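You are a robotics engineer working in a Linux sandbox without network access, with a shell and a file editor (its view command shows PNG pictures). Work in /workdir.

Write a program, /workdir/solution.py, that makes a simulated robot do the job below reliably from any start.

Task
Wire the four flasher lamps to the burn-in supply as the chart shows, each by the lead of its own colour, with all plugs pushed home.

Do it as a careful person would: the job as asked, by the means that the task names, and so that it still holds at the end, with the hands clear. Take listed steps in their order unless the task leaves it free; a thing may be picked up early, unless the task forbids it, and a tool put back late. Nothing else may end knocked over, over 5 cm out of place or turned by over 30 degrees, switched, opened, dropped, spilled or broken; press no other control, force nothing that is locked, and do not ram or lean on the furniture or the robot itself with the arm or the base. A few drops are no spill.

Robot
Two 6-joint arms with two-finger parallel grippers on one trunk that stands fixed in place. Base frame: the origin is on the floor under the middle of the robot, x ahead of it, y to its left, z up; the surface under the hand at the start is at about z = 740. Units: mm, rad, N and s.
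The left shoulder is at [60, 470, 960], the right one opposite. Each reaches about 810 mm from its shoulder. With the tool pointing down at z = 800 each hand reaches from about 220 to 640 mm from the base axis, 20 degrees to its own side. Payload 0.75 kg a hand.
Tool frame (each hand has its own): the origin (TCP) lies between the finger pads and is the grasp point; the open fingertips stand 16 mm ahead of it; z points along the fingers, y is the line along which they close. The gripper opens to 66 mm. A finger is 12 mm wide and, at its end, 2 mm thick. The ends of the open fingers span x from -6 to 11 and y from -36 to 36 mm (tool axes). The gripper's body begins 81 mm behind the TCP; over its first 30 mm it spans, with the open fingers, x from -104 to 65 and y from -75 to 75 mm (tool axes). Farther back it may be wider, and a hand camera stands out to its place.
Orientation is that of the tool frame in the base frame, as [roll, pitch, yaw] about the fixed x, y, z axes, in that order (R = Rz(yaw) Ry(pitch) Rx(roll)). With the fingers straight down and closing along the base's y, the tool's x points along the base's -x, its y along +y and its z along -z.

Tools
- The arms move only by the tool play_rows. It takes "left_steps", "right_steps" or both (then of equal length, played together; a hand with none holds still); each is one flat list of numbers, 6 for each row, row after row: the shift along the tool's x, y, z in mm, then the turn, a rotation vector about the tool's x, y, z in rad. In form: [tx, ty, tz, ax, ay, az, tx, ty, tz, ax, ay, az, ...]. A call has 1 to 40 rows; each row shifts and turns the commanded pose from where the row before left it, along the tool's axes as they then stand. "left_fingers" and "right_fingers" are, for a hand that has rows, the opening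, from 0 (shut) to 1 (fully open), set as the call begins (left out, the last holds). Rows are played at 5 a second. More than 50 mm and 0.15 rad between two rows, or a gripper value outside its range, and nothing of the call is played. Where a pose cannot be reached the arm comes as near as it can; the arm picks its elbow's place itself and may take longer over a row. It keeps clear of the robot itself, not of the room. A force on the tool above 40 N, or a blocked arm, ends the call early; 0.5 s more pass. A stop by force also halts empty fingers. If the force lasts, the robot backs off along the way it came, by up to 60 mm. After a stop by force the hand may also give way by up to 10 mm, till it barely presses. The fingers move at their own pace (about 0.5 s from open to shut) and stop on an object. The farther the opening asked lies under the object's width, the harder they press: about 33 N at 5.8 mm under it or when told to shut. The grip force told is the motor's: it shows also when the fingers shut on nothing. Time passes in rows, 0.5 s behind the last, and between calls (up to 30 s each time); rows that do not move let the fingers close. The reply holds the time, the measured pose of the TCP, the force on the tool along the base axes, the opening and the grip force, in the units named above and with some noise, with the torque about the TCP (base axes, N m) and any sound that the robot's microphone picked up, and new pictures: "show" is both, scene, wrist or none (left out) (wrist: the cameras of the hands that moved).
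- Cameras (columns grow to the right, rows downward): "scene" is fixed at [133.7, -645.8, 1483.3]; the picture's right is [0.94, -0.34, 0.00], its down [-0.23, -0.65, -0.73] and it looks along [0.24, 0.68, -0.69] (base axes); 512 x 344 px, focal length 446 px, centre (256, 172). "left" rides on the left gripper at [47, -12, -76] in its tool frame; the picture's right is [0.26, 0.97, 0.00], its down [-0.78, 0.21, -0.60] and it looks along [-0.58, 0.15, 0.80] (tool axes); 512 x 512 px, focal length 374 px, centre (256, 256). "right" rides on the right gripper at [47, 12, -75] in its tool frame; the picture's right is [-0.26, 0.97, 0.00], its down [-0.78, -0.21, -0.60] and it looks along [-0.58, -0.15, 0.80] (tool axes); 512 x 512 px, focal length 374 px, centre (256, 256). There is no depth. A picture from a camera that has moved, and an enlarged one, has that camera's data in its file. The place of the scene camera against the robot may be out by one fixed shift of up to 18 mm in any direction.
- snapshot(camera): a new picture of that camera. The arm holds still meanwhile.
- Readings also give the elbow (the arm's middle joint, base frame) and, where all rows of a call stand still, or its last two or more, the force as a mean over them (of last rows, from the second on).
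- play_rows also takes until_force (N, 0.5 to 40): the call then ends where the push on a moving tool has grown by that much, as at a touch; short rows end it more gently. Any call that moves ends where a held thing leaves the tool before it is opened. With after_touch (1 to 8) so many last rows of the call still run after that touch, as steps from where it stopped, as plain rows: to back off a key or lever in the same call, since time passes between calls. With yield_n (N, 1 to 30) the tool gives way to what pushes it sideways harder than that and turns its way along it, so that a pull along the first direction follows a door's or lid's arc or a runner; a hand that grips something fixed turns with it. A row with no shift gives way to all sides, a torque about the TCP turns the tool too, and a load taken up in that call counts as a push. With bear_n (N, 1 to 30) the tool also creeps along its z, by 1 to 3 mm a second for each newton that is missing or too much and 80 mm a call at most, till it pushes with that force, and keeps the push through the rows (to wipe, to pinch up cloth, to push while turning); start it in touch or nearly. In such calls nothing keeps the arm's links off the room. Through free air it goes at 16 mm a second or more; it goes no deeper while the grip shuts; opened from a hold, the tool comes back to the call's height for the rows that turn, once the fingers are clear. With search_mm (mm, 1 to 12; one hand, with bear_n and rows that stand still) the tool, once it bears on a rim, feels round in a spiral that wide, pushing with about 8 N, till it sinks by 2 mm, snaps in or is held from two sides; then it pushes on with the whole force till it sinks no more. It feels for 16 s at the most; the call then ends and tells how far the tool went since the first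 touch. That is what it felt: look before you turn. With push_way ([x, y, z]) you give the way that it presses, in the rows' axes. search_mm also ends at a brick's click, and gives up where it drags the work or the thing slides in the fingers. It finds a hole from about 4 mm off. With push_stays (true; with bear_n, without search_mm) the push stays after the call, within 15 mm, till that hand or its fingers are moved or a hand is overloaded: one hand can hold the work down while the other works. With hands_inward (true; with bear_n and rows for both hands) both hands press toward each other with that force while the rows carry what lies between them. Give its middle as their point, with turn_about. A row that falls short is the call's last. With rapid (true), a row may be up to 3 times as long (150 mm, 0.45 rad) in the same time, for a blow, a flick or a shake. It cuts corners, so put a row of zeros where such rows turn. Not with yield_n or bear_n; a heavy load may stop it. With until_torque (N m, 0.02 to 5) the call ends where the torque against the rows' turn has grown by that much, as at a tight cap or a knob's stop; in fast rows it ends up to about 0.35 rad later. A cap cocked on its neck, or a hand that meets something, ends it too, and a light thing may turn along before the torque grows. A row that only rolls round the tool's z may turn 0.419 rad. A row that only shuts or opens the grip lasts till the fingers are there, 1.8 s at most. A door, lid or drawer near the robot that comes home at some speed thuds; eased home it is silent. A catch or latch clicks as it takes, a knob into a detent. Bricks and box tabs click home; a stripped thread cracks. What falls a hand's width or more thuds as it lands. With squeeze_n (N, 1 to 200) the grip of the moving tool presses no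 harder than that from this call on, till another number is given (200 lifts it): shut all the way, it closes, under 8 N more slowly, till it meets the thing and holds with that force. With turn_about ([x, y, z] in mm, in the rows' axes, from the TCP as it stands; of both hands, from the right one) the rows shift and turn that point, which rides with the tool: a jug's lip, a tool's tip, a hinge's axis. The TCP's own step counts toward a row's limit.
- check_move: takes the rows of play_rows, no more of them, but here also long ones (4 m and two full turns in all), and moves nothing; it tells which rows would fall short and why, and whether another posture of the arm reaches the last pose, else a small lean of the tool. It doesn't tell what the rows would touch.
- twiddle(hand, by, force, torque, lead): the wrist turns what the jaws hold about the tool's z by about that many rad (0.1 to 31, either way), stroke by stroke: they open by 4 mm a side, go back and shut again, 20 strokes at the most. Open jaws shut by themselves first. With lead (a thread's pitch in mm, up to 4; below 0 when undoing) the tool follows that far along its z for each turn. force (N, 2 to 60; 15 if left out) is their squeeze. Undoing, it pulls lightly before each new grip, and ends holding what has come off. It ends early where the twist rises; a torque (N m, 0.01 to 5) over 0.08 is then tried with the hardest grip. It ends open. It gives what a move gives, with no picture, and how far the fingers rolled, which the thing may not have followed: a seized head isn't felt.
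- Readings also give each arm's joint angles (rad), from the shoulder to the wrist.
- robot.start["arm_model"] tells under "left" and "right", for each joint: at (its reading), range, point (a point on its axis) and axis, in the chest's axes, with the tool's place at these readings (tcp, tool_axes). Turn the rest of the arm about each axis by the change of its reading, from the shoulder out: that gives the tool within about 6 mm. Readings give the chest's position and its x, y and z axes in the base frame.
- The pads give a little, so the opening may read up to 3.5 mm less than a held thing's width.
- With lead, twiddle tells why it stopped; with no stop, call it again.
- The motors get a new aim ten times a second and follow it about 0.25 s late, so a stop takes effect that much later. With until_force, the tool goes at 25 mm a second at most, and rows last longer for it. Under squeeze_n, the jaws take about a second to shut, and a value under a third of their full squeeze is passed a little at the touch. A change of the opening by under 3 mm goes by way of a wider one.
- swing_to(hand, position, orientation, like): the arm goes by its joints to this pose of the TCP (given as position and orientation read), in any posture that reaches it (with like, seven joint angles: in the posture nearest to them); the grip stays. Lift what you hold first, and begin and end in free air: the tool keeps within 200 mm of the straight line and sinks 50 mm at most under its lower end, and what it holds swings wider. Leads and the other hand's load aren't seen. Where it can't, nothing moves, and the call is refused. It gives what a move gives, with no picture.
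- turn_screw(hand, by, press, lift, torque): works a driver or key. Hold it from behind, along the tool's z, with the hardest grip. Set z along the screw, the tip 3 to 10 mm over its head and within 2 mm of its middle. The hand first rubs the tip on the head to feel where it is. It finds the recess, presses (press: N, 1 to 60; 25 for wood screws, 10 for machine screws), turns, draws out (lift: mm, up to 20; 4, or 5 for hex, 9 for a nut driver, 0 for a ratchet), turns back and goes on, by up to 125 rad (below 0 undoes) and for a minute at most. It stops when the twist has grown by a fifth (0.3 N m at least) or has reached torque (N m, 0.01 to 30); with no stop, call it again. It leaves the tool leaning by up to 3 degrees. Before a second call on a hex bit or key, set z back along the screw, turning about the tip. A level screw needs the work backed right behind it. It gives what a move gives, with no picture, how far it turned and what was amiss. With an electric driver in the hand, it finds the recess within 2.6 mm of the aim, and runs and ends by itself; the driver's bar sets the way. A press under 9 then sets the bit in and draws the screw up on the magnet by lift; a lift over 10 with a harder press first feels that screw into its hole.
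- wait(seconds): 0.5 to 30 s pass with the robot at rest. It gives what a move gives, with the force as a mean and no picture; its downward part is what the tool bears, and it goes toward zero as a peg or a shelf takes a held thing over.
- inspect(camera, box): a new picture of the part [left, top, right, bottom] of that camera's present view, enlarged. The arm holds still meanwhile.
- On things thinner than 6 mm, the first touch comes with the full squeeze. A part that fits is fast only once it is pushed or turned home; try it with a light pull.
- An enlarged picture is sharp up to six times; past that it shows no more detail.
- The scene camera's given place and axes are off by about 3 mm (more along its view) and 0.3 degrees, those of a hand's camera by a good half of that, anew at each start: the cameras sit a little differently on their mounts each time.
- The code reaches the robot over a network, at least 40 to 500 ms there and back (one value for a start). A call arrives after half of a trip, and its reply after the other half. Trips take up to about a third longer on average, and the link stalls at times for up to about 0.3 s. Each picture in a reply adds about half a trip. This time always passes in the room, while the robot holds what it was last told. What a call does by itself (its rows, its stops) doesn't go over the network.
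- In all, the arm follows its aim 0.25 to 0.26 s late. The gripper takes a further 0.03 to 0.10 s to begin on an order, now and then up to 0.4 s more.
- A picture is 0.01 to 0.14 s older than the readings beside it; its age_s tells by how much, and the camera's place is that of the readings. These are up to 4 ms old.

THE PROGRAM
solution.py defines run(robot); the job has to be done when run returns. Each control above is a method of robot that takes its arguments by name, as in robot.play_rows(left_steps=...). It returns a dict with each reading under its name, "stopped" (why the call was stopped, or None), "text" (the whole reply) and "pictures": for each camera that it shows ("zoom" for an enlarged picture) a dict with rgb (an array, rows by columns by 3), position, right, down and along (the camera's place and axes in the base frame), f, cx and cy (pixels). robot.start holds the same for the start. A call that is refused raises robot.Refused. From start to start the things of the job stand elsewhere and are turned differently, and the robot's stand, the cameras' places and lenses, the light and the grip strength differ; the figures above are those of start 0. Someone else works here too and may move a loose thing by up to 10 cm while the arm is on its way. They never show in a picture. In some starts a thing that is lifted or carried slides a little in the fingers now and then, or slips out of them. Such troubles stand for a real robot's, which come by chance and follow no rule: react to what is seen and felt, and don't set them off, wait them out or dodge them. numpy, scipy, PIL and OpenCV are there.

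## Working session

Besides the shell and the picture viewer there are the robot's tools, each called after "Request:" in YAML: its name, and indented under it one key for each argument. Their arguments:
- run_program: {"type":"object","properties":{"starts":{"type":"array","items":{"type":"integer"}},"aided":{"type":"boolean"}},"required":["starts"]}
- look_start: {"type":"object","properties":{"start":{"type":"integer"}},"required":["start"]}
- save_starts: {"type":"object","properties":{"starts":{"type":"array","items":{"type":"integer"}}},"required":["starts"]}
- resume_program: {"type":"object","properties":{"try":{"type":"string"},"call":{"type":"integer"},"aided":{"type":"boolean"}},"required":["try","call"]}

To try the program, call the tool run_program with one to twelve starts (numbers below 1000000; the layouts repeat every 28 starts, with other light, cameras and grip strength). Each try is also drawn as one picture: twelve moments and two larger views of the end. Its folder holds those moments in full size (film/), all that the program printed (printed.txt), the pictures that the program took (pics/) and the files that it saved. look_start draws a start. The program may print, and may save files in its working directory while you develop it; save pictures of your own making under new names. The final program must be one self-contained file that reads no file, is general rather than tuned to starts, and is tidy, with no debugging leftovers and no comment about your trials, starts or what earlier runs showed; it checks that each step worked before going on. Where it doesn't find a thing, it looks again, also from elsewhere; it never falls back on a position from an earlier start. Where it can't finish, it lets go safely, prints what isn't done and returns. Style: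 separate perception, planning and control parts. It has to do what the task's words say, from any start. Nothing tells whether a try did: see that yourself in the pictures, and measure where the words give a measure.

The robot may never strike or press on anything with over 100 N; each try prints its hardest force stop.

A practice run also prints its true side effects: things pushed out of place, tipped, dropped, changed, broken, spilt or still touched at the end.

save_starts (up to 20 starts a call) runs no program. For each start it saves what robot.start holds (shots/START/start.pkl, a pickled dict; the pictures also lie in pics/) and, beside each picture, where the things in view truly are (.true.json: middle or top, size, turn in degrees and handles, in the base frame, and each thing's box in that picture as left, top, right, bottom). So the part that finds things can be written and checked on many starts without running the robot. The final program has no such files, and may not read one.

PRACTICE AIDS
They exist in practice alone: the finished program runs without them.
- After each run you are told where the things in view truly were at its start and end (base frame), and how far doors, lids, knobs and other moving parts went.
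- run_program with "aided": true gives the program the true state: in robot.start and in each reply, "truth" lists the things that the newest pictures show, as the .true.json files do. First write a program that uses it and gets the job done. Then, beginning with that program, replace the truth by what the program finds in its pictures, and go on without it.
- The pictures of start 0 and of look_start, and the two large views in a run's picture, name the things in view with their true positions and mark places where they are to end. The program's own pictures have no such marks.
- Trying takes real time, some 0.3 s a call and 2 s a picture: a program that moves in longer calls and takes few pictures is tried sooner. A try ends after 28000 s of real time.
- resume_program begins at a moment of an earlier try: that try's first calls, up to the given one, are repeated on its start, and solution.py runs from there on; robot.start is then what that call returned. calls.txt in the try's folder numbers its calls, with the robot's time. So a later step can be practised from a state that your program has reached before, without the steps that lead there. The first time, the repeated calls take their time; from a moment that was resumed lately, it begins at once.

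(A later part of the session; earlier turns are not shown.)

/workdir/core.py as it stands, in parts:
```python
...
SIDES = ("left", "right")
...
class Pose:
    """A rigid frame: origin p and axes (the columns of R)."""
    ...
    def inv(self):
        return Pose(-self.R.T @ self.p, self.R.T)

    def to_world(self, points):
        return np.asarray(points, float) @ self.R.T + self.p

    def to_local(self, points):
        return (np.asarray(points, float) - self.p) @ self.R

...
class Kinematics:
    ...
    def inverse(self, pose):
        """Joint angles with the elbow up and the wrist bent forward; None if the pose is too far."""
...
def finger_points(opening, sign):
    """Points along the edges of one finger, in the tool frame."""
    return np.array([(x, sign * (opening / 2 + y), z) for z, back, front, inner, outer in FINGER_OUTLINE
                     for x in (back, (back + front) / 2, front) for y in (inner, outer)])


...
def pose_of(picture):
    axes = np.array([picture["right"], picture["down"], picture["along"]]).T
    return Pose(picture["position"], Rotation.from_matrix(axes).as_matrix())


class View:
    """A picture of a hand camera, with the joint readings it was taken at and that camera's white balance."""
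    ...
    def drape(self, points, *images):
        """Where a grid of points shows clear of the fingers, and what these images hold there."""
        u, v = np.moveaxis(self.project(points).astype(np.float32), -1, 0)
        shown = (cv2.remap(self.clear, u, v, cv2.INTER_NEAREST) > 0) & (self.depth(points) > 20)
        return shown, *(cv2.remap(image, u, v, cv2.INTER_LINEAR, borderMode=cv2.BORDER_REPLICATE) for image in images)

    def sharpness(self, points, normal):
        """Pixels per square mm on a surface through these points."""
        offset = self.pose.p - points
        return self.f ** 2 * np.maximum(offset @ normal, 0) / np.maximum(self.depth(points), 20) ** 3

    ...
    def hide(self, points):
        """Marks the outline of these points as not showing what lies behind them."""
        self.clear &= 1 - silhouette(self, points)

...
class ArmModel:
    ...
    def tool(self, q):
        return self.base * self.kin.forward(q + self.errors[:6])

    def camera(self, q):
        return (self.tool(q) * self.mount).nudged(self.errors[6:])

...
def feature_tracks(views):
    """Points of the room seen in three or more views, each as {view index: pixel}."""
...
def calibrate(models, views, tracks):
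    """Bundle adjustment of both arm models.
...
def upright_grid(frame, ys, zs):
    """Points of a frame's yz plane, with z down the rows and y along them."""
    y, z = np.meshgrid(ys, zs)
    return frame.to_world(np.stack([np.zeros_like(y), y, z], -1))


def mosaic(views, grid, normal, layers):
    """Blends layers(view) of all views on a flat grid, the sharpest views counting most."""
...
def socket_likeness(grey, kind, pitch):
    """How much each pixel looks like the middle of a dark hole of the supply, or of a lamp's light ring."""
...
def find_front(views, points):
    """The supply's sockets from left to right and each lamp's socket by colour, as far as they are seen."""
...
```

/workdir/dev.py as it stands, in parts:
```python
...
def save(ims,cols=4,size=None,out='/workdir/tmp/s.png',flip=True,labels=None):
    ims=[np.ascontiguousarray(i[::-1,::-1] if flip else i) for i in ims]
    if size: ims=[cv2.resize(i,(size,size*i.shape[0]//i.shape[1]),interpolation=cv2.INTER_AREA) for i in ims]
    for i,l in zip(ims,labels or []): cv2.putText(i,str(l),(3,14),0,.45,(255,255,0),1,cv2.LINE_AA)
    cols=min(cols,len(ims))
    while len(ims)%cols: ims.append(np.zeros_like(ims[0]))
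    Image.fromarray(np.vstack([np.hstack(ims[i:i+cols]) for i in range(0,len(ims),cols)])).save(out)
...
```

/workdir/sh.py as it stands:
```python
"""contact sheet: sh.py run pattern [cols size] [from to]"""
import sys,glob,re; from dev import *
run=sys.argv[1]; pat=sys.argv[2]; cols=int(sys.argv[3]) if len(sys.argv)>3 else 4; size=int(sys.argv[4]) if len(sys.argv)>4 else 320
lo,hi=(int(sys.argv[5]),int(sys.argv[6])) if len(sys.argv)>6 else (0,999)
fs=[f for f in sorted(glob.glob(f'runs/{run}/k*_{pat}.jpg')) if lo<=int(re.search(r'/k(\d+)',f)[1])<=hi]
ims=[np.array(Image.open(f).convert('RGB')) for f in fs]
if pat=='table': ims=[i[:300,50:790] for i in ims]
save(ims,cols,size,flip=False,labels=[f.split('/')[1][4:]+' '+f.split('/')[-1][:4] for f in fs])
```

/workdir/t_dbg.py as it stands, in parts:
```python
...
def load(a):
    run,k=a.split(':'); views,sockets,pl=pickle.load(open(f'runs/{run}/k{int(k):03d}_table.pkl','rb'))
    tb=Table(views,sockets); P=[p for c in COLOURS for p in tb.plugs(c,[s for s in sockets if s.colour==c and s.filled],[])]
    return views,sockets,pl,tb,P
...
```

Request:
run_program:
  starts: [64,75,87,60,33,34,37,38]

```text
start 64: the program ran to its end; ended at 1179 s after 557 calls; force stops 0; side effects: none; picture: runs/028_start64/film.png
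truly, at the start (base frame, mm): blue lead middle [338.0, 316.0, 742.0]; blue plug middle [294.0, 201.0, 746.0], turned 86.0 degrees; blue plug middle [337.0, 193.0, 746.0], turned 86.0 degrees; yellow lead middle [440.0, 299.0, 742.0]; yellow plug middle [424.0, 176.0, 746.0], turned 103.0 degrees; yellow plug middle [468.0, 179.0, 746.0], turned 94.0 degrees; green lead middle [312.0, -256.0, 742.0]; green plug middle [318.0, -133.0, 746.0], turned -100.0 degrees; green plug middle [361.0, -143.0, 746.0], turned -117.0 degrees; red lead middle [382.0, -88.0, 742.0]; red plug middle [354.0, 36.0, 746.0], turned -90.0 degrees; red plug middle [397.0, 26.0, 746.0], turned -107.0 degrees; yellow fuse middle [439.0, 485.0, 760.0], turned 0.0 degrees; orange terminal plug middle [483.0, 485.0, 760.0], turned 90.0 degrees; timer card middle [525.0, 485.0, 769.0], turned -90.0 degrees; buzzer middle [439.0, 531.0, 761.0], turned -90.0 degrees
truly, at the end (base frame, mm): blue lead middle [409.0, -66.0, 762.0]; blue plug middle [510.0, -200.0, 778.0], turned -175.0 degrees; blue plug middle [510.0, 32.0, 778.0], turned 90.0 degrees; yellow lead middle [413.0, 2.0, 757.0]; yellow plug middle [510.0, -105.0, 778.0], turned 101.0 degrees; yellow plug middle [510.0, 121.0, 778.0], turned -111.0 degrees; green lead middle [436.0, 75.0, 767.0]; green plug middle [510.0, 215.0, 778.0], turned -135.0 degrees; green plug middle [510.0, -11.0, 778.0], turned -93.0 degrees; red lead middle [437.0, 149.0, 778.0]; red plug middle [510.0, 310.0, 778.0], turned -95.0 degrees; red plug middle [510.0, 77.0, 778.0], turned -91.0 degrees; scrap tray middle [433.0, -400.0, 755.0], turned -90.0 degrees; black knob middle [353.0, 515.0, 749.0], turned -90.0 degrees; fume extractor middle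 [448.0, -605.0, 787.0], turned -90.0 degrees
Pushing the plug in the red lead's socket on the supply home once more.
Pushing the plug in the yellow lead's socket on the supply home once more.
All four lamps are wired, and all eight plugs are home.
Pushing the plug in the red lead's socket on the supply home once more.
Pushing the plug in the red lead's socket on the lamp home once more.
Pushing the plug in the yellow lead's socket on the supply home once more.
Pushing the plug in the yellow lead's socket on the lamp home once more.
Pushing the plug in the green lead's socket on the lamp home once more.
Pushing the plug in the green lead's socket on the supply home once more.
Pushing the plug in the blue lead's socket on the lamp home once more.
Pushing the plug in the blue lead's socket on the supply home once more.
All four lamps are wired, and all eight plugs are home.

start 75: the program ran to its end; ended at 1127 s after 559 calls; force stops 0; side effects: none; picture: runs/028_start75/film.png
truly, at the start (base frame, mm): blue lead middle [244.0, 163.0, 742.0]; blue plug middle [233.0, 39.0, 746.0], turned 105.0 degrees; blue plug middle [276.0, 46.0, 746.0], turned 107.0 degrees; yellow lead middle [332.0, 157.0, 742.0]; yellow plug middle [352.0, 38.0, 746.0], turned 107.0 degrees; yellow plug middle [395.0, 49.0, 746.0], turned 108.0 degrees; green lead middle [334.0, -160.0, 742.0]; green plug middle [286.0, -50.0, 746.0], turned -69.0 degrees; green plug middle [328.0, -35.0, 746.0], turned -73.0 degrees; red lead middle [397.0, -268.0, 742.0]; red plug middle [375.0, -146.0, 746.0], turned -84.0 degrees; red plug middle [419.0, -146.0, 746.0], turned -95.0 degrees; yellow fuse middle [389.0, 335.0, 760.0], turned 0.0 degrees; orange terminal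 plug middle [433.0, 335.0, 760.0], turned 90.0 degrees; black knob middle [303.0, 365.0, 749.0], turned -90.0 degrees
truly, at the end (base frame, mm): blue lead middle [355.0, -235.0, 759.0]; blue plug middle [460.0, -350.0, 778.0], turned 91.0 degrees; blue plug middle [460.0, -117.0, 778.0], turned 75.0 degrees; yellow lead middle [354.0, -139.0, 757.0]; yellow plug middle [460.0, -255.0, 778.0], turned 89.0 degrees; yellow plug middle [460.0, -29.0, 778.0], turned -152.0 degrees; green lead middle [358.0, -50.0, 759.0]; green plug middle [460.0, 65.0, 778.0], turned 148.0 degrees; green plug middle [460.0, -161.0, 778.0], turned 106.0 degrees; red lead middle [356.0, 33.0, 757.0]; red plug middle [460.0, 160.0, 777.0], turned 176.0 degrees; red plug middle [460.0, -73.0, 778.0], turned -166.0 degrees; buzzer middle [389.0, 381.0, 761.0], turned -90.0 degrees; black knob middle [303.0, 365.0, 749.0], turned -90.0 degrees; relay middle [433.0, 381.0, 764.0], turned 90.0 degrees; parts holder middle [433.0, 358.0, 748.0], turned -90.0 degrees
Pushing the plug in the yellow lead's socket on the lamp home once more.
All four lamps are wired, and all eight plugs are home.
Pushing the plug in the red lead's socket on the supply home once more.
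Pushing the plug in the yellow lead's socket on the supply home once more.
Pushing the plug in the yellow lead's socket on the lamp home once more.
Pushing the plug in the red lead's socket on the lamp home once more.
Pushing the plug in the green lead's socket on the lamp home once more.
Pushing the plug in the green lead's socket on the supply home once more.
Pushing the plug in the blue lead's socket on the lamp home once more.
Pushing the plug in the blue lead's socket on the supply home once more.
All four lamps are wired, and all eight plugs are home.

start 87: the program ran to its end; ended at 1265 s after 616 calls; force stops 0; side effects: none; picture: runs/028_start87/film.png
truly, at the start (base frame, mm): blue lead middle [380.0, 185.0, 742.0]; blue plug middle [323.0, 76.0, 746.0], turned 79.0 degrees; blue plug middle [365.0, 62.0, 746.0], turned 79.0 degrees; yellow lead middle [456.0, 284.0, 742.0]; yellow plug middle [439.0, 162.0, 746.0], turned 102.0 degrees; yellow plug middle [483.0, 163.0, 746.0], turned 94.0 degrees; green lead middle [382.0, -114.0, 743.0]; green plug middle [308.0, -14.0, 746.0], turned -73.0 degrees; green plug middle [348.0, 3.0, 746.0], turned -143.0 degrees; red lead middle [447.0, -193.0, 743.0]; red plug middle [409.0, -76.0, 746.0], turned -38.0 degrees; red plug middle [436.0, -73.0, 746.0], turned -50.0 degrees
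truly, at the end (base frame, mm): blue lead middle [408.0, -134.0, 759.0]; blue plug middle [510.0, -250.0, 778.0], turned -144.0 degrees; blue plug middle [510.0, -17.0, 778.0], turned -94.0 degrees; yellow lead middle [403.0, -38.0, 759.0]; yellow plug middle [510.0, -155.0, 778.0], turned -167.0 degrees; yellow plug middle [510.0, 71.0, 778.0], turned -108.0 degrees; green lead middle [403.0, 42.0, 758.0]; green plug middle [510.0, 165.0, 778.0], turned -136.0 degrees; green plug middle [510.0, -61.0, 778.0], turned -97.0 degrees; red lead middle [406.0, 133.0, 758.0]; red plug middle [510.0, 260.0, 778.0], turned -93.0 degrees; red plug middle [510.0, 27.0, 778.0], turned 89.0 degrees; scrap tray middle [433.0, -450.0, 755.0], turned -90.0 degrees
Trying again, as the fingers shut to 13.0 mm, which is not the blue lead alone.
Trying again, as the right arm was stopped: stopped in row 6 (right hand): the held thing left the tool; the commanded pose is now the measured one.
All four lamps are wired, and all eight plugs are home.
Pushing the plug in the red lead's socket on the supply home once more.
Pushing the plug in the yellow lead's socket on the lamp home once more.
Pushing the plug in the yellow lead's socket on the supply home once more.
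Pushing the plug in the red lead's socket on the lamp home once more.
Pushing the plug in the green lead's socket on the lamp home once more.
Pushing the plug in the green lead's socket on the supply home once more.
Pushing the plug in the blue lead's socket on the lamp home once more.
Pushing the plug in the blue lead's socket on the supply home once more.
Pushing the plug in the green lead's socket on the supply home once more.
All four lamps are wired, and all eight plugs are home.

start 60: the program ran to its end; ended at 1168 s after 561 calls; force stops 0; side effects: none; picture: runs/028_start60/film.png
truly, at the start (base frame, mm): blue lead middle [345.0, 207.0, 742.0]; blue plug middle [321.0, 86.0, 746.0], turned 96.0 degrees; blue plug middle [365.0, 86.0, 746.0], turned 95.0 degrees; yellow lead middle [475.0, 162.0, 742.0]; yellow plug middle [416.0, 57.0, 746.0], turned 69.0 degrees; yellow plug middle [455.0, 38.0, 746.0], turned 63.0 degrees; green lead middle [372.0, -332.0, 743.0]; green plug middle [381.0, -216.0, 746.0], turned -85.0 degrees; green plug middle [425.0, -217.0, 746.0], turned 81.0 degrees; red lead middle [438.0, -170.0, 742.0]; red plug middle [414.0, -62.0, 746.0], turned -56.0 degrees; red plug middle [455.0, -44.0, 746.0], turned -104.0 degrees; yellow fuse middle [439.0, 385.0, 760.0], turned 0.0 degrees; orange terminal plug middle [483.0, 385.0, 760.0], turned 90.0 degrees; black knob middle [353.0, 415.0, 749.0], turned -90.0 degrees; timer card middle [525.0, 385.0, 769.0], turned -90.0 degrees
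truly, at the end (base frame, mm): blue lead middle [405.0, -187.0, 758.0]; blue plug middle [509.0, -300.0, 777.0], turned 118.0 degrees; blue plug middle [510.0, -67.0, 778.0], turned 92.0 degrees; yellow lead middle [404.0, -93.0, 756.0]; yellow plug middle [510.0, -205.0, 778.0], turned 173.0 degrees; yellow plug middle [509.0, 21.0, 777.0], turned 103.0 degrees; green lead middle [404.0, 8.0, 758.0]; green plug middle [509.0, 115.0, 777.0], turned -177.0 degrees; green plug middle [510.0, -111.0, 778.0], turned -152.0 degrees; red lead middle [410.0, 90.0, 754.0]; red plug middle [510.0, 210.0, 778.0], turned -131.0 degrees; red plug middle [510.0, -23.0, 778.0], turned -96.0 degrees; black knob middle [353.0, 415.0, 749.0], turned -90.0 degrees; buzzer middle [439.0, 431.0, 761.0], turned -90.0 degrees; orange terminal plug middle [483.0, 385.0, 760.0], turned 90.0 degrees; relay middle [483.0, 431.0, 764.0], turned 90.0 degrees
All four lamps are wired, and all eight plugs are home.
Pushing the plug in the red lead's socket on the supply home once more.
Pushing the plug in the red lead's socket on the lamp home once more.
Pushing the plug in the yellow lead's socket on the supply home once more.
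Pushing the plug in the yellow lead's socket on the lamp home once more.
Pushing the plug in the blue lead's socket on the supply home once more.
Pushing the plug in the blue lead's socket on the lamp home once more.
Pushing the plug in the green lead's socket on the lamp home once more.
Pushing the plug in the green lead's socket on the supply home once more.
Pushing the plug in the yellow lead's socket on the supply home once more.
All four lamps are wired, and all eight plugs are home.

start 33: the program ran to its end; ended at 13563 s after 9289 calls; force stops 3, the hardest at 50 N; side effects: none; picture: runs/028_start33/film.png
truly, at the start (base frame, mm): blue lead middle [246.0, 287.0, 742.0]; blue plug middle [276.0, 168.0, 746.0], turned 100.0 degrees; yellow lead middle [447.0, 332.0, 742.0]; yellow plug middle [387.0, 229.0, 746.0], turned 65.0 degrees; yellow plug middle [426.0, 208.0, 746.0], turned 61.0 degrees; green lead middle [340.0, -21.0, 742.0]; green plug middle [376.0, 97.0, 746.0], turned -114.0 degrees; green plug middle [415.0, 76.0, 746.0], turned -123.0 degrees; red lead middle [412.0, -201.0, 742.0]; red plug middle [376.0, -83.0, 746.0], turned -77.0 degrees; red plug middle [420.0, -78.0, 746.0], turned -88.0 degrees; yellow fuse middle [389.0, 485.0, 760.0], turned 0.0 degrees
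truly, at the end (base frame, mm): blue lead middle [355.0, -82.0, 759.0]; blue plug middle [460.0, -200.0, 778.0], turned 159.0 degrees; blue plug middle [460.0, 33.0, 778.0], turned -122.0 degrees; yellow lead middle [375.0, 14.0, 758.0]; yellow plug middle [460.0, 121.0, 778.0], turned 136.0 degrees; yellow plug middle [460.0, -105.0, 777.0], turned 139.0 degrees; green lead middle [356.0, 94.0, 754.0]; green plug middle [460.0, 215.0, 778.0], turned -104.0 degrees; green plug middle [460.0, -11.0, 778.0], turned -101.0 degrees; red lead middle [342.0, 159.0, 753.0]; red plug middle [460.0, 77.0, 778.0], turned 177.0 degrees; red plug middle [386.0, 248.0, 747.0], turned -70.0 degrees; scrap tray middle [383.0, -400.0, 755.0], turned -90.0 degrees; thumb nut middle [398.0, -532.0, 831.0], turned -90.0 degrees; parts holder middle [433.0, 508.0, 748.0], turned -90.0 degrees; filter guard middle [398.0, -605.0, 830.0], turned -90.0 degrees
as the plug would not go into the red lead's socket on the lamp.
Trying again, as the plug would not go into the red lead's socket on the lamp.
Trying again, as the plug would not go into the red lead's socket on the lamp.
Trying again, as the plug would not go into the red lead's socket on the lamp.
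Trying again, as the plug would not go into the red lead's socket on the lamp.
Trying again, as the plug would not go into the red lead's socket on the lamp.
Trying again, as the plug would not go into the red lead's socket on the lamp.
Trying again, as the plug would not go into the red lead's socket on the lamp.
Trying again, as the plug would not go into the red lead's socket on the lamp.
Trying again, as the plug would not go into the red lead's socket on the lamp.
Trying again, as the plug would not go into the red lead's socket on the lamp.
Trying again, as the plug would not go into the red lead's socket on the lamp.
Trying again, as the plug would not go into the red lead's socket on the lamp.
Trying again, as the plug would not go into the red lead's socket on the lamp.
Trying again, as the plug would not go into the red lead's socket on the lamp.
Trying again, as the plug would not go into the red lead's socket on the lamp.
Trying again, as the plug would not go into the red lead's socket on the lamp.
Trying again, as the plug would not go into the red lead's socket on the lamp.
Trying again, as the plug would not go into the red lead's socket on the lamp.
Trying again, as the plug would not go into the red lead's socket on the lamp.
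Trying again, as the plug would not go into the red lead's socket on the lamp.
Trying again, as the plug would not go into the red lead's socket on the lamp.
Trying again, as the plug would not go into the red lead's socket on the lamp.
Trying again, as the plug would not go into the red lead's socket on the lamp.
Trying again, as the plug would not go into the red lead's socket on the lamp.
Trying again, as the plug would not go into the red lead's socket on the lamp.
Trying again, as the plug would not go into the red lead's socket on the lamp.
Trying again, as the plug would not go into the red lead's socket on the lamp.
Trying again, as the plug would not go into the red lead's socket on the lamp.
Trying again, as the plug would not go into the red lead's socket on the lamp.
Trying again, as the plug would not go into the red lead's socket on the lamp.
Not done: there is no plug in the red lead's socket on the lamp.

start 34: the program ran to its end; ended at 1137 s after 580 calls; force stops 0; side effects: none; picture: runs/028_start34/film.png
truly, at the start (base frame, mm): blue lead middle [283.0, 346.0, 742.0]; blue plug middle [304.0, 224.0, 746.0], turned 119.0 degrees; blue plug middle [346.0, 240.0, 746.0], turned 119.0 degrees; yellow lead middle [440.0, 211.0, 742.0]; yellow plug middle [429.0, 88.0, 746.0], turned 105.0 degrees; yellow plug middle [473.0, 92.0, 746.0], turned 97.0 degrees; green lead middle [302.0, -87.0, 742.0]; green plug middle [300.0, 36.0, 746.0], turned -96.0 degrees; green plug middle [343.0, 29.0, 746.0], turned -105.0 degrees; red lead middle [399.0, -127.0, 742.0]; red plug middle [376.0, -6.0, 746.0], turned -84.0 degrees; red plug middle [420.0, -6.0, 746.0], turned -95.0 degrees; yellow fuse middle [439.0, 485.0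, 760.0], turned 0.0 degrees; orange terminal plug middle [483.0, 485.0, 760.0], turned 90.0 degrees; timer card middle [525.0, 485.0, 769.0], turned -90.0 degrees; black knob middle [353.0, 515.0, 749.0], turned -90.0 degrees
truly, at the end (base frame, mm): blue lead middle [404.0, -83.0, 758.0]; blue plug middle [510.0, -200.0, 778.0], turned 121.0 degrees; blue plug middle [510.0, 33.0, 777.0], turned 114.0 degrees; yellow lead middle [405.0, 9.0, 756.0]; yellow plug middle [510.0, -105.0, 778.0], turned 111.0 degrees; yellow plug middle [510.0, 121.0, 778.0], turned -153.0 degrees; green lead middle [405.0, 100.0, 758.0]; green plug middle [510.0, 215.0, 778.0], turned 154.0 degrees; green plug middle [510.0, -11.0, 778.0], turned 90.0 degrees; red lead middle [405.0, 192.0, 758.0]; red plug middle [510.0, 310.0, 778.0], turned -99.0 degrees; red plug middle [510.0, 77.0, 778.0], turned -90.0 degrees; scrap tray middle [433.0, -400.0, 755.0], turned -90.0 degrees; black knob middle [353.0, 515.0, 749.0], turned -90.0 degrees; orange terminal plug middle [483.0, 485.0, 760.0], turned 90.0 degrees; buzzer middle [439.0, 531.0, 761.0], turned -90.0 degrees
Pushing the plug in the yellow lead's socket on the supply home once more.
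All four lamps are wired, and all eight plugs are home.
Pushing the plug in the yellow lead's socket on the supply home once more.
Pushing the plug in the red lead's socket on the supply home once more.
Pushing the plug in the red lead's socket on the lamp home once more.
Pushing the plug in the yellow lead's socket on the lamp home once more.
Pushing the plug in the green lead's socket on the lamp home once more.
Pushing the plug in the green lead's socket on the supply home once more.
Pushing the plug in the blue lead's socket on the lamp home once more.
Pushing the plug in the blue lead's socket on the supply home once more.
All four lamps are wired, and all eight plugs are home.

start 37: the program ran to its end; ended at 1254 s after 561 calls; force stops 0; side effects: none; picture: runs/028_start37/film.png
truly, at the start (base frame, mm): blue lead middle [308.0, 99.0, 742.0]; blue plug middle [298.0, -24.0, 746.0], turned 102.0 degrees; blue plug middle [341.0, -20.0, 746.0], turned 102.0 degrees; yellow lead middle [447.0, 210.0, 742.0]; yellow plug middle [403.0, 95.0, 746.0], turned 89.0 degrees; yellow plug middle [446.0, 87.0, 746.0], turned 81.0 degrees; green lead middle [310.0, -277.0, 742.0]; green plug middle [318.0, -154.0, 746.0], turned -101.0 degrees; red lead middle [395.0, -169.0, 742.0]; red plug middle [396.0, -43.0, 746.0], turned -100.0 degrees; red plug middle [438.0, -57.0, 746.0], turned -108.0 degrees; scrap tray middle [433.0, -500.0, 755.0], turned -90.0 degrees; thumb nut middle [448.0, -632.0, 831.0], turned -90.0 degrees; yellow fuse middle [439.0, 385.0, 760.0], turned 0.0 degrees; black knob middle [353.0, 415.0, 749.0], turned -90.0 degrees
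truly, at the end (base frame, mm): blue lead middle [405.0, -183.0, 758.0]; blue plug middle [510.0, -300.0, 778.0], turned 97.0 degrees; blue plug middle [510.0, -67.0, 778.0], turned 162.0 degrees; yellow lead middle [404.0, -93.0, 756.0]; yellow plug middle [510.0, -205.0, 778.0], turned 156.0 degrees; yellow plug middle [509.0, 21.0, 778.0], turned 93.0 degrees; green lead middle [403.0, 1.0, 760.0]; green plug middle [510.0, 115.0, 778.0], turned -165.0 degrees; green plug middle [510.0, -111.0, 778.0], turned -122.0 degrees; red lead middle [405.0, 88.0, 758.0]; red plug middle [510.0, 210.0, 778.0], turned -166.0 degrees; red plug middle [510.0, -23.0, 778.0], turned -93.0 degrees; yellow fuse middle [439.0, 385.0, 760.0], turned 0.0 degrees; orange terminal plug middle [483.0, 385.0, 760.0], turned 90.0 degrees; relay middle [483.0, 431.0, 764.0], turned 90.0 degrees; timer card middle [525.0, 385.0, 769.0], turned -90.0 degrees
All four lamps are wired, and all eight plugs are home.
Pushing the plug in the red lead's socket on the supply home once more.
Pushing the plug in the red lead's socket on the lamp home once more.
Pushing the plug in the yellow lead's socket on the supply home once more.
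Pushing the plug in the yellow lead's socket on the lamp home once more.
Pushing the plug in the blue lead's socket on the lamp home once more.
Pushing the plug in the blue lead's socket on the supply home once more.
Pushing the plug in the green lead's socket on the lamp home once more.
Pushing the plug in the green lead's socket on the supply home once more.
Pushing the plug in the yellow lead's socket on the supply home once more.
Pushing the plug in the red lead's socket on the lamp home once more.
All four lamps are wired, and all eight plugs are home.

start 38: the program ran to its end; ended at 1363 s after 660 calls; force stops 0; side effects: none; picture: runs/028_start38/film.png
truly, at the start (base frame, mm): blue lead middle [326.0, 328.0, 742.0]; blue plug middle [293.0, 209.0, 746.0], turned 88.0 degrees; blue plug middle [337.0, 205.0, 746.0], turned 116.0 degrees; yellow lead middle [393.0, 289.0, 742.0]; yellow plug middle [401.0, 165.0, 746.0], turned 109.0 degrees; yellow plug middle [443.0, 177.0, 746.0], turned 117.0 degrees; green lead middle [364.0, -200.0, 742.0]; green plug middle [298.0, -96.0, 746.0], turned -65.0 degrees; green plug middle [338.0, -79.0, 746.0], turned -74.0 degrees; red lead middle [409.0, -90.0, 742.0]; red plug middle [427.0, 35.0, 746.0], turned -113.0 degrees; red plug middle [462.0, 9.0, 746.0], turned -137.0 degrees; scrap tray middle [433.0, -400.0, 755.0], turned -90.0 degrees
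truly, at the end (base frame, mm): blue lead middle [406.0, -80.0, 757.0]; blue plug middle [510.0, -200.0, 777.0], turned -153.0 degrees; blue plug middle [510.0, 33.0, 777.0], turned -95.0 degrees; yellow lead middle [405.0, 11.0, 755.0]; yellow plug middle [510.0, -105.0, 778.0], turned -131.0 degrees; yellow plug middle [510.0, 121.0, 778.0], turned -164.0 degrees; green lead middle [405.0, 85.0, 760.0]; green plug middle [510.0, 215.0, 778.0], turned 158.0 degrees; green plug middle [510.0, -11.0, 777.0], turned 97.0 degrees; red lead middle [406.0, 185.0, 760.0]; red plug middle [510.0, 310.0, 778.0], turned -99.0 degrees; red plug middle [510.0, 77.0, 778.0], turned -91.0 degrees; scrap tray middle [433.0, -400.0, 755.0], turned -90.0 degrees; thumb nut middle [448.0, -532.0, 831.0], turned -90.0 degrees; filter guard middle [448.0, -605.0, 830.0], turned -90.0 degrees; clogged filter middle [448.0, -605.0, 804.0], turned -90.0 degrees
Trying again, as another lead lies on the blue one.
Trying again, as another lead lies on the blue one.
Pushing the plug in the yellow lead's socket on the lamp home once more.
Pushing the plug in the green lead's socket on the lamp home once more.
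Pushing the plug in the green lead's socket on the supply home once more.
All four lamps are wired, and all eight plugs are home.
Pushing the plug in the yellow lead's socket on the supply home once more.
Pushing the plug in the yellow lead's socket on the lamp home once more.
Pushing the plug in the red lead's socket on the supply home once more.
Pushing the plug in the red lead's socket on the lamp home once more.
Pushing the plug in the green lead's socket on the lamp home once more.
Pushing the plug in the green lead's socket on the supply home once more.
Pushing the plug in the blue lead's socket on the lamp home once more.
Pushing the plug in the blue lead's socket on the supply home once more.
All four lamps are wired, and all eight plugs are home.
```

```bash
cd /workdir; head -3 runs/028_start33/log.txt | cut -c1-250; grep -n "would not go" runs/028_start33/log.txt | head -2; grep -v "^overlaps\|^tasks\|^depths" runs/028_start33/log.txt | awk '/MOVE red.*lamp/{c++} c==1' | cut -c1-150 | head -60; python - <<'EOF'
import dev,core,glob; from dev import *
f=sorted(glob.glob('runs/028_start33/k*_table.pkl'))[0]
views,sockets,pl=pickle.load(open(f,'rb'))
for s in sockets: print(s.kind,s.colour,s.point)
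EOF
du -sh runs/028_start33; df -h /workdir | tail -1
```

```text
survey 118 [78 33 79 29  1 45 68 47 80 20] 0 []
survey 503 [204  62 224  57   1 104 167 106 179  56 188  35 159 157 118  96  44 146 243 143] 4 ['red', 'yellow', 'green', 'blue']
depths 
191:PRINT Trying again, as the plug would not go into the red lead's socket on the lamp.
245:PRINT Trying again, as the plug would not go into the red lead's socket on the lamp.
MOVE red [-277.5    8.1    4.7] ('red', 'body', 'left') 0.7 -> lamp cost 2.0
hover 0.86 [0.7 1.1 1. ] 5.46 [ 0.9 -1.1 -0. ]
room [24. 24.] 0.0
again [-1.3  1.2  1.5]
miss [-1.3  1.1  1.5] 0.0
grip 10.8
sight 0.91 [ 0.5 -0.4 -0.9] [ 0.   0.6 -0.5] hole None roll 0.4
   before [-1.9 -0.2  1. ]
   push 2 [-1.5 -0.6 -1. ] -11 None
   push 6 [-1.5 -0.6 -1.1] -11 None
sight 0.89 [ 0.5  0.1 -0.2] [-0.  -0.3 -0.2] hole None roll 0.4
   before [-1.3 -1.3  0. ]
   push 2 [ 0.2 -0.3 -0.2] -8 None
   push 6 [ 0.5 -0.2 -0.3] -11 None
   push 10 [ 0.7 -0.2 -0.3] -16 None
sight 0.87 [ 0.4  0.1 -0.1] [-0.  -0.5 -0.1] hole None roll 0.4
   before [-1.7 -0.4  0.1]
   push 2 [ 0.1 -0.9 -0.3] -9 None
   push 6 [ 0.2 -0.7 -0.3] -14 None
sight 0.91 [ 0.2  0.  -0.1] [-0.   0.3  0.2] hole None roll 0.4
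   before [-3.1 -0.3  2.6]
   push 2 [-0.1 -0.7  0.4] -10 None
   push 6 [ 0.2 -0.8  0.3] -13 None
sight 0.9 [0.1 0.1 0. ] [ 0.  -0.2  0.1] hole None roll 0.4
   before [-2.6 -1.2 -1.9]
   push 2 [-0.3 -0.9 -2.8] -9 None
   push 6 [ 0.  -0.9 -2.9] -12 None
sight 0.93 [ 0.1  0.1 -0. ] [ 0.  -0.4  0. ] hole None roll 0.4
   before [-3.   1.7  0.1]
   push 2 [-0.2 -0.5 -1.5] -11 None
   push 6 [-0.1 -0.4 -1.6] -12 None
sight 0.89 [ 0.1 -0.1 -0.1] [-0.   0.3  0. ] hole None roll 0.4
   before [-1.9 -1.6  0.1]
   push 2 [ 0.2 -1.9 -0.3] -9 None
   push 6 [ 0.3 -1.9 -0.4] -11 None
   push 10 [ 0.4 -1.8 -0.4] -14 None
PRINT Trying again, as the plug would not go into the red lead's socket on the lamp.
== k37 call 423 t 885 r(-271,9,150|0.87) b(-241,97,-86|0.79) b(-156,118,-96|0.68)
MOVE red [-270.6    9.     4.5] ('red', 'body', 'right') 2.6 -> (array([-157.,  -75.,    6.]), 0) cost 5.1
hover 0.85 [ 1.2 -0.8  1.4] 5.41 [ -0.9 -14.4   0.1]
room [24. 24.] 0.0
again [1.1 0.6 1.8]
miss [ 0.3 -0.4  0.1] 0.0
grip 10.9
== k39 call 445 t 932 r(-171,-65,59|0.69) b(-155,117,-93|0.78) b(-241,97,-86|0.75)
supply yellow [-0.   65.75 36.25]
lamp yellow [  -0.   -159.25   35.18]
supply red [-0.   21.75 36.25]
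lamp red [ -0.   249.3   33.35]
supply blue [ -0.   -21.75  35.75]
lamp blue [  -0.   -254.25   34.59]
supply green [ -0.   -65.75  35.75]
lamp green [ -0.   158.75  36.82]
2.5G	runs/028_start33
/dev/vda        252G   13G   69G  16% /
```

```bash
cd /workdir && ls runs/028_start33/k0[0-3]*sight.jpg | tail -9 | head -4; python sh.py 028_start33 sight 3 400 28 32; ls runs/028_start33/pics | head -50 | tr '\n' ' '
```

```text
runs/028_start33/k022_sight.jpg
runs/028_start33/k025_sight.jpg
runs/028_start33/k030_sight.jpg
runs/028_start33/k031_sight.jpg
000_left.json 000_left.png 000_right.json 000_right.png 000_scene.json 000_scene.png 004_left.json 004_left.png 006_left.json 006_left.png 007_left.json 007_left.png 009_left.json 009_left.png 011_left.json 011_left.png 014_right.json 014_right.png 016_right.json 016_right.png 017_right.json 017_right.png 019_right.json 019_right.png 021_right.json 021_right.png 024_left.json 024_left.png 026_left.json 026_left.png 027_left.json 027_left.png 029_left.json 029_left.png 030_left.json 030_left.png 033_right.json 033_right.png 034_right.json 034_right.png 036_right.json 036_right.png 038_right.json 038_right.png 039_right.json 039_right.png 042_left.json 042_left.png 044_right.json 044_right.png 
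```

View /workdir/tmp/s.png

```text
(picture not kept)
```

```bash
cd /workdir && cat src/b_calib.py; cat dev.py | head -60
```

```text
# ======================================================================================
# Perception: pictures and calibration
# ======================================================================================

def sample(image, pixels):
    return ndimage.map_coordinates(image, [pixels[..., 1], pixels[..., 0]], order=1, mode="nearest")


def pose_of(picture):
    axes = np.array([picture["right"], picture["down"], picture["along"]]).T
    return Pose(picture["position"], Rotation.from_matrix(axes).as_matrix())


class View:
    """A picture of a hand camera, with the joint readings it was taken at and that camera's white balance."""

    def __init__(self, picture, side, q, gains):
        self.rgb, self.side, self.q, self.gains = picture["rgb"], side, q, gains
        self.f = float(picture["f"])
        self.centre = np.array([picture["cx"], picture["cy"]], float) - 0.5
        self.pose = pose_of(picture)
        self.layers = {}
        self.clear = np.ones(self.rgb.shape[:2], np.uint8)

    @property
    def grey(self):
        return self.rgb.mean(2, dtype=np.float32) / 255

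    @property
    def hsv(self):
        if "hsv" not in self.layers:
            balanced = (self.rgb * (self.gains / 255)).astype(np.float32)
            self.layers["hsv"] = cv2.cvtColor(cv2.GaussianBlur(balanced, (0, 0), 0.6), cv2.COLOR_RGB2HSV)
        return self.layers["hsv"]

    def colour(self, name):
        if name not in self.layers:
            self.layers[name] = colour_share(self.hsv, name)
        return self.layers[name]

    def drape(self, points, *images):
        """Where a grid of points shows clear of the fingers, and what these images hold there."""
        u, v = np.moveaxis(self.project(points).astype(np.float32), -1, 0)
        shown = (cv2.remap(self.clear, u, v, cv2.INTER_NEAREST) > 0) & (self.depth(points) > 20)
        return shown, *(cv2.remap(image, u, v, cv2.INTER_LINEAR, borderMode=cv2.BORDER_REPLICATE) for image in images)

    def sharpness(self, points, normal):
        """Pixels per square mm on a surface through these points."""
        offset = self.pose.p - points
        return self.f ** 2 * np.maximum(offset @ normal, 0) / np.maximum(self.depth(points), 20) ** 3

    def project(self, points):
        local = self.pose.to_local(points)
        return self.centre + self.f * local[..., :2] / np.maximum(local[..., 2:], 1e-3)

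    def depth(self, points):
        return self.pose.to_local(points)[..., 2]

    def frames(self, points):
        pixels = self.project(points)
        return (self.depth(points) > 20) & np.all((pixels >= 2) & (pixels <= len(self.rgb) - 3), axis=-1)

    def sees(self, points):
        return self.frames(points) & (sample(self.clear, self.project(points)) > 0)

    def hide(self, points):
        """Marks the outline of these points as not showing what lies behind them."""
        self.clear &= 1 - silhouette(self, points)

    def rays(self, pixels):
        flat = (np.asarray(pixels, float) - self.centre) / self.f
        return unit(np.concatenate([flat, np.ones_like(flat[..., :1])], -1) @ self.pose.R.T)


def silhouette(view, points):
    """A mask of the pixels inside the outline of these points."""
    mask, points = np.zeros_like(view.clear), points[view.depth(points) > 8]
    if len(points):
        cv2.fillConvexPoly(mask, cv2.convexHull(np.int32(np.clip(view.project(points), -3e4, 3e4))), 1)
    return mask


def intersect_rays(origins, rays):
    """The point nearest to all rays, and how well their spread fixes it."""
    across = np.eye(3) - rays[:, :, None] * rays[:, None, :]
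    normal = across.sum(0)
    point = np.linalg.solve(normal + 1e-9 * np.eye(3), np.einsum("nij,nj->i", across, origins))
    return point, np.linalg.eigvalsh(normal)[0] / len(rays)


class ArmModel:
    """Maps motor readings to true poses: an offset for each joint and a small error of the camera's mount.

    The poses are in the frame in which the robot's base has the pose self.base.
    """

    def __init__(self, kinematics, mount):
        self.kin, self.mount = kinematics, mount
        self.errors = np.zeros(12)
        self.base = Pose()

    def tool(self, q):
        return self.base * self.kin.forward(q + self.errors[:6])

    def camera(self, q):
        return (self.tool(q) * self.mount).nudged(self.errors[6:])

    def joints_for(self, tool):
        """The readings at which the tool truly has this pose; None if it is out of reach."""
        q = self.kin.inverse(self.base.inv() * tool)
        return None if q is None else q - self.errors[:6]

    def margin(self, tool):
        """The posture's margin for this pose, with each 60 mm that the hand has to spare at the frame as a rad."""
        q = self.joints_for(tool)
        margin = self.kin.margin(q)
        near_frame = margin > 0 and self.base.to_local(tool.p)[0] < self.kin.FRAME_EDGE[0] + 150
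        return min(margin, (self.kin.frame_gap(q) - 10) / 60) if near_frame else margin

    def torques(self, q, point, force):
        """The joint torques, in N m, with which a point of the hand pushes with this force."""
        return self.kin.jacobian(q + self.errors[:6], self.base.to_local(point))[:3].T @ (force @ self.base.R) / 1000


def feature_tracks(views):
    """Points of the room seen in three or more views, each as {view index: pixel}."""
    sift = cv2.SIFT_create(900, contrastThreshold=0.02)
    features = []
    for view in views:
        grey = cv2.normalize(cv2.cvtColor(view.rgb, cv2.COLOR_RGB2GRAY), None, 0, 255, cv2.NORM_MINMAX)
        keys, words = sift.detectAndCompute(grey, view.clear)
        words = np.zeros((0, 128), np.float32) if words is None else words
        features.append((np.array([k.pt for k in keys]).reshape(-1, 2) - 0.25,
                         np.sqrt(words / (words.sum(1, keepdims=True) + 1e-6))))
    links = []
    for i, j in itertools.combinations(range(len(views)), 2):
        (pixels_i, words_i), (pixels_j, words_j) = features[i], features[j]
        if min(len(words_i), len(words_j)) < 20:
            continue
        distance = np.sqrt(np.maximum(2 - 2 * words_i @ words_j.T, 0))
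        best, two = distance.argmin(1), np.partition(distance, 1, axis=1)
        a = np.flatnonzero((two[:, 0] < 0.75 * two[:, 1]) & (distance.argmin(0)[best] == np.arange(len(best))))
        b = best[a]
        if len(a) < 18:
            continue
        _, fits = cv2.findEssentialMat((pixels_i[a] - views[i].centre) / views[i].f,
                                       (pixels_j[b] - views[j].centre) / views[j].f,
                                       np.eye(3), cv2.USAC_MAGSAC, 0.999, 0.8 / views[i].f)
        if fits is not None and fits.sum() >= 14:
            links += [(distance[m, n], (i, m), (j, n)) for m, n in zip(a[fits.ravel() > 0], b[fits.ravel() > 0])]
    track_of = {}
    for _, a, b in sorted(links):
        first, second = track_of.setdefault(a, dict([a])), track_of.setdefault(b, dict([b]))
        if first is not second and not first.keys() & second.keys():
            first.update(second)
            track_of.update((member, first) for member in second.items())
    tracks = {id(track): track for track in track_of.values() if len(track) >= 3}
    return [{i: features[i][0][m] for i, m in track.items()} for track in tracks.values()]


def calibrate(models, views, tracks):
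    """Bundle adjustment of both arm models.

    Sets each model's errors and each view's pose. Returns the points of the room,
    and for each view the number of points that fit it.
    """
    points, rows = [], []
    for track in tracks:
        origins = np.array([views[i].pose.p for i in track])
        rays = np.array([views[i].rays(pixel) for i, pixel in track.items()])
        point, spread = intersect_rays(origins, rays)
        if spread > 0.004 and np.all(np.sum(unit(point - origins) * rays, 1) > np.cos(0.16)):
            rows += [(i, len(points), *((pixel - views[i].centre) / views[i].f)) for i, pixel in track.items()]
            points.append(point)
    if len(points) < 30:
        return np.zeros((0, 3)), np.zeros(len(views))
    points, rows = np.array(points), np.array(rows)
    cam, pt, seen = rows[:, 0].astype(int), rows[:, 1].astype(int), rows[:, 2:]
    arm = np.array([SIDES.index(view.side) for view in views])
    f = views[0].f

    # Unknowns: 12 errors per arm, and a small play of each view.
    prior = np.concatenate([np.tile([0.02, 0.01, 0.02, 0.08, 0.05, 0.08, 4, 4, 4, 0.004, 0.004, 0.004], 2),
                            np.tile([0.3, 0.3, 0.3, 0.001, 0.001, 0.001], len(views))]) / 0.4
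    size = len(prior)
    x = np.concatenate([models[side].errors for side in SIDES] + [np.zeros(size - 24)])
    columns = np.hstack([12 * arm[cam, None] + np.arange(12), 24 + 6 * cam[:, None] + np.arange(6),
                         size + 3 * pt[:, None] + np.arange(3)])
    for step in range(28):
        for k, side in enumerate(SIDES):
            models[side].errors = x[12 * k:12 * k + 12].copy()
        by_joint = []
        for i, view in enumerate(views):
            model = models[view.side]
            view.pose = model.camera(view.q).nudged(x[24 + 6 * i:30 + 6 * i])
            jac = model.kin.jacobian(view.q + model.errors[:6], view.pose.p)
            by_joint.append(np.vstack([view.pose.R.T @ jac[:3], view.pose.R.T @ jac[3:]]))
        axes = np.array([view.pose.R for view in views])[cam]
        local = np.einsum("nji,nj->ni", axes, points[pt] - np.array([view.pose.p for view in views])[cam])
        local[:, 2] = np.maximum(local[:, 2], 20)
        flat = local[:, :2] / local[:, 2:]
        error = f * (flat - seen)
        miss = np.linalg.norm(error, axis=1)
        weight = 1 / np.sqrt(1 + (miss / max(0.5, 25 * 0.75 ** step)) ** 2)
        by_local = np.concatenate([np.broadcast_to(np.eye(2), (len(cam), 2, 2)), -flat[:, :, None]], 2)
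        by_local = by_local * (f / local[:, 2])[:, None, None]
        by_view = np.concatenate([-by_local, np.cross(by_local, local[:, None, :])], 2)
        blocks = np.concatenate([by_view @ np.array(by_joint)[cam], by_view, by_view,
                                 by_local @ axes.transpose(0, 2, 1)], 2) * weight[:, None, None]
        jac = sparse.csr_matrix((blocks.ravel(), (np.repeat(np.arange(2 * len(cam)), 21),
                                                  np.repeat(columns, 2, 0).ravel())))
        normal, slope = (jac.T @ jac).tocsr(), -jac.T @ (error * weight[:, None]).ravel()
        own = (normal[size:, size:] + 1e-4 * sparse.eye(points.size)).tobsr((3, 3))
        own_inverse = sparse.bsr_matrix((np.linalg.inv(own.data), own.indices, own.indptr), own.shape).tocsr()
        coupling = normal[:size, size:]
        reduced = (normal[:size, :size] - coupling @ own_inverse @ coupling.T).toarray() + np.diag(prior ** -2)
        change = np.linalg.solve(reduced, slope[:size] - x / prior ** 2 - coupling @ (own_inverse @ slope[size:]))
        points += (own_inverse @ (slope[size:] - coupling.T @ change)).reshape(-1, 3)
        x += change
    fits = miss < 1.0
    return points[np.bincount(pt, fits) >= 3], np.bincount(cam, fits, len(views))


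import sys,pickle,time; sys.path.insert(0,'/workdir')
from core import *
np.set_printoptions(precision=2,suppress=True,linewidth=170)
def arms_cal(robot,start):
    A={s:Arm(robot,s) for s in SIDES}
    m=pickle.load(open(f'/workdir/runs/005_start{start}/calib.pkl','rb'))[0]
    for s in SIDES: A[s].model.errors=m[s].errors
    return A
from PIL import Image
def draw_plug(v,pose,im=None,k=1):
    import core
    if im is None: im=cv2.resize(v.rgb,None,fx=k,fy=k,interpolation=cv2.INTER_CUBIC)
    for part,c in ((core.BODY_POINTS,(255,255,255)),(core.BOOT_POINTS,(255,0,255)),(core.PIN_POINTS,(0,255,255))):
        h=hull_of(v,pose,part)[1]; cv2.polylines(im,[np.int32(np.clip((h+.5)*k-.5,-5000,5000)*16)],True,c,1,cv2.LINE_AA,4)
    return im
def save(ims,cols=4,size=None,out='/workdir/tmp/s.png',flip=True,labels=None):
    ims=[np.ascontiguousarray(i[::-1,::-1] if flip else i) for i in ims]
    if size: ims=[cv2.resize(i,(size,size*i.shape[0]//i.shape[1]),interpolation=cv2.INTER_AREA) for i in ims]
    for i,l in zip(ims,labels or []): cv2.putText(i,str(l),(3,14),0,.45,(255,255,0),1,cv2.LINE_AA)
    cols=min(cols,len(ims))
    while len(ims)%cols: ims.append(np.zeros_like(ims[0]))
    Image.fromarray(np.vstack([np.hstack(ims[i:i+cols]) for i in range(0,len(ims),cols)])).save(out)
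class Resumed:
    """robot with the original start's model and the resumed readings"""
    def __init__(s,robot,start):
        s._r=robot; s0=pickle.load(open(f'/workdir/shots/{start}/start.pkl','rb')); s.start=s0; s.now=robot.start
    def __getattr__(s,k): return getattr(s._r,k)
def gains_for(start):
    log=pickle.load(open(f'/workdir/runs/005_start{start}/log.pkl','rb'))
    return {s:white_gains([r['pictures'][s]['rgb'] for r in log if s in r['pictures']]) for s in SIDES}
BASEKEYS=set('stopped text time_s pictures truth'.split())
def extra(r): return {k:v for k,v in r.items() if k not in BASEKEYS and not k.startswith(('left_','right_','chest')) and 'allow a turn' not in k}
def plot(series,w=700,h=170,marks=(),title=''):
    im=np.full((h,w,3),255,np.uint8); lo=min(np.min(s) for s in series); hi=max(np.max(s) for s in series)+1e-9
    X=lambda i,n:int(30+i*(w-35)/max(n-1,1)); Y=lambda v:int(h-6-(v-lo)/(hi-lo)*(h-12))
    step=10**np.floor(np.log10(hi-lo)); step/=2 if (hi-lo)/step<3 else 1
    for v in np.arange(np.ceil(lo/step),hi/step)*step:
        cv2.line(im,(30,Y(v)),(w,Y(v)),(220,220,220)); cv2.putText(im,'%g'%v,(0,Y(v)+4),0,.35,(0,0,0),1,cv2.LINE_AA)
    for m in marks: cv2.line(im,(X(m,len(series[0])),0),(X(m,len(series[0])),h),(200,230,200))
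    for s,c in zip(series,((0,0,255),(255,0,0),(0,160,0),(200,0,200),(0,0,0))):
        p=np.int32([(X(i,len(s)),Y(v)) for i,v in enumerate(s)]); cv2.polylines(im,[p],False,c,1,cv2.LINE_AA)
        for x in p: cv2.circle(im,tuple(int(t) for t in x),2,c,-1)
    cv2.putText(im,title,(35,12),0,.4,(0,0,0),1,cv2.LINE_AA)
    return im
FULL=False
def draw_table(tb,PL,extra_poses=()):
    cols=dict(red=(255,40,40),yellow=(255,230,0),green=(0,220,60),blue=(60,110,255))
    im=np.clip(sum(np.maximum(tb.low[k],.5*tb.high[k])[...,None]*np.array(cols[c]) for k,c in enumerate(COLOURS))+40*(tb.seen&tb.unmarked.all(0))[...,None],0,255).astype(np.uint8)
    im=cv2.resize(im,None,fx=2,fy=2,interpolation=cv2.INTER_NEAREST)
    px=lambda P:np.int32((np.asarray(P)[...,:2]-tb.CORNER[:2]+1)[...,::-1])
    for p in PL:
        cv2.polylines(im,[px(p.pose.to_world([(9,0,0),(0,6,0),(-25,6,0),(-25,-6,0),(0,-6,0)]))],True,(255,255,255) if p.share else (255,0,255))
        for c in p.cable[:None if not p.share or FULL else 16]: cv2.circle(im,tuple(px(c).tolist()),1,(255,255,255) if c[2]<9 else (255,0,255),-1)
    for p in extra_poses: cv2.polylines(im,[px(p.to_world([(9,0,0),(0,6,0),(-25,6,0),(-25,-6,0),(0,-6,0)]))],True,(0,255,255))
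    return np.ascontiguousarray(im[::-1,::-1])
```

```bash
cd /workdir && cat > t_survey.py <<'EOF'
import dev,core,glob,json,os; from dev import *
core.log=lambda *a:None
def survey_views(run):
    cks=sorted(glob.glob(f'runs/{run}/ck_*.pkl'),key=lambda f:int(f.split('_')[-1][:-4])); n=int(cks[0].split('_')[-1][:-4])
    st,rest,start=pickle.load(open(cks[0],'rb')); views=[]
    for f in sorted(glob.glob(f'runs/{run}/pics/*.json')):
        k,side=os.path.basename(f)[:-5].split('_')
        if not 0<int(k)<=n-2 or side not in SIDES: continue
        d=json.load(open(f)); d['rgb']=np.array(Image.open(f[:-5]+'.png').convert('RGB')); m=st[side]['model']
        q=m.kin.inverse(pose_of(d)*m.mount.inv()); v=View(d,side,q,st[side]['gains'])
        base=m.base; m.base=Pose(); v.pose=m.camera(q)
        for sign,shift in itertools.product((1,-1),((2,0,2),(-2,-2,2))): v.hide(m.tool(q).to_world(finger_points(66,sign)+np.multiply(shift,[1,sign,1])))
        m.base=base; views.append(v)
    models={s:st[s]['model'] for s in SIDES}; bench=models['left'].base.inv()
    for m in models.values(): m.base=Pose()
    return views,models,bench,rest['sockets']
if __name__=='__main__':
    views,models,bench,sockets=survey_views(sys.argv[1]); print(len(views))
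    points,fits=calibrate(models,views,feature_tracks(views)); print(fits)
    used=[v for v,c in zip(views,fits) if c>=20]
    supply,lamps=find_front(used,points); print(bench.to_local(supply),{c:bench.to_local(p) for c,p in lamps.items()})
    ims=[];lab=[]
    grid=upright_grid(bench,np.arange(295,215,-.5),np.arange(70,-10,-.5))
    (g,),_=mosaic(used,grid,-bench.R[:,0],lambda v:[v.grey]); r=socket_likeness(g,'lamp',.5)
    ims+=[np.uint8(np.dstack([g*255]*3)),np.uint8(np.dstack([r.clip(0,1)*255]*3))]; lab+=['mosaic','ring %.2f'%r.max()]
    for i,v in enumerate(used):
        shown,im=v.drape(grid,v.rgb)
        if shown.mean()>.3: ims.append(im*shown[...,None]); lab.append(f'{i} {v.side[0]} {v.sharpness(grid,-bench.R[:,0]).mean():.2f}')
    save(ims,5,240,flip=False,labels=lab)
EOF
python t_survey.py 028_start33
```

```text
12
[ 96.  35. 135.  34.   3.  57.  75.  67.  80.  29. 113.  25.]Traceback (most recent call last):
  File "/workdir/t_survey.py", line 21, in <module>
    supply,lamps=find_front(used,points); print(bench.to_local(supply),{c:bench.to_local(p) for c,p in lamps.items()})
                                                ~~~~~~~~~~~~~~^^^^^^^^
  File "/workdir/core.py", line 84, in to_local
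    return (np.asarray(points, float) - self.p) @ self.R
            ~~~~~~~~~~~~~~~~~~~~~~~~~~^~~~~~~~
ValueError: operands could not be broadcast together with shapes (0,) (3,) 
```

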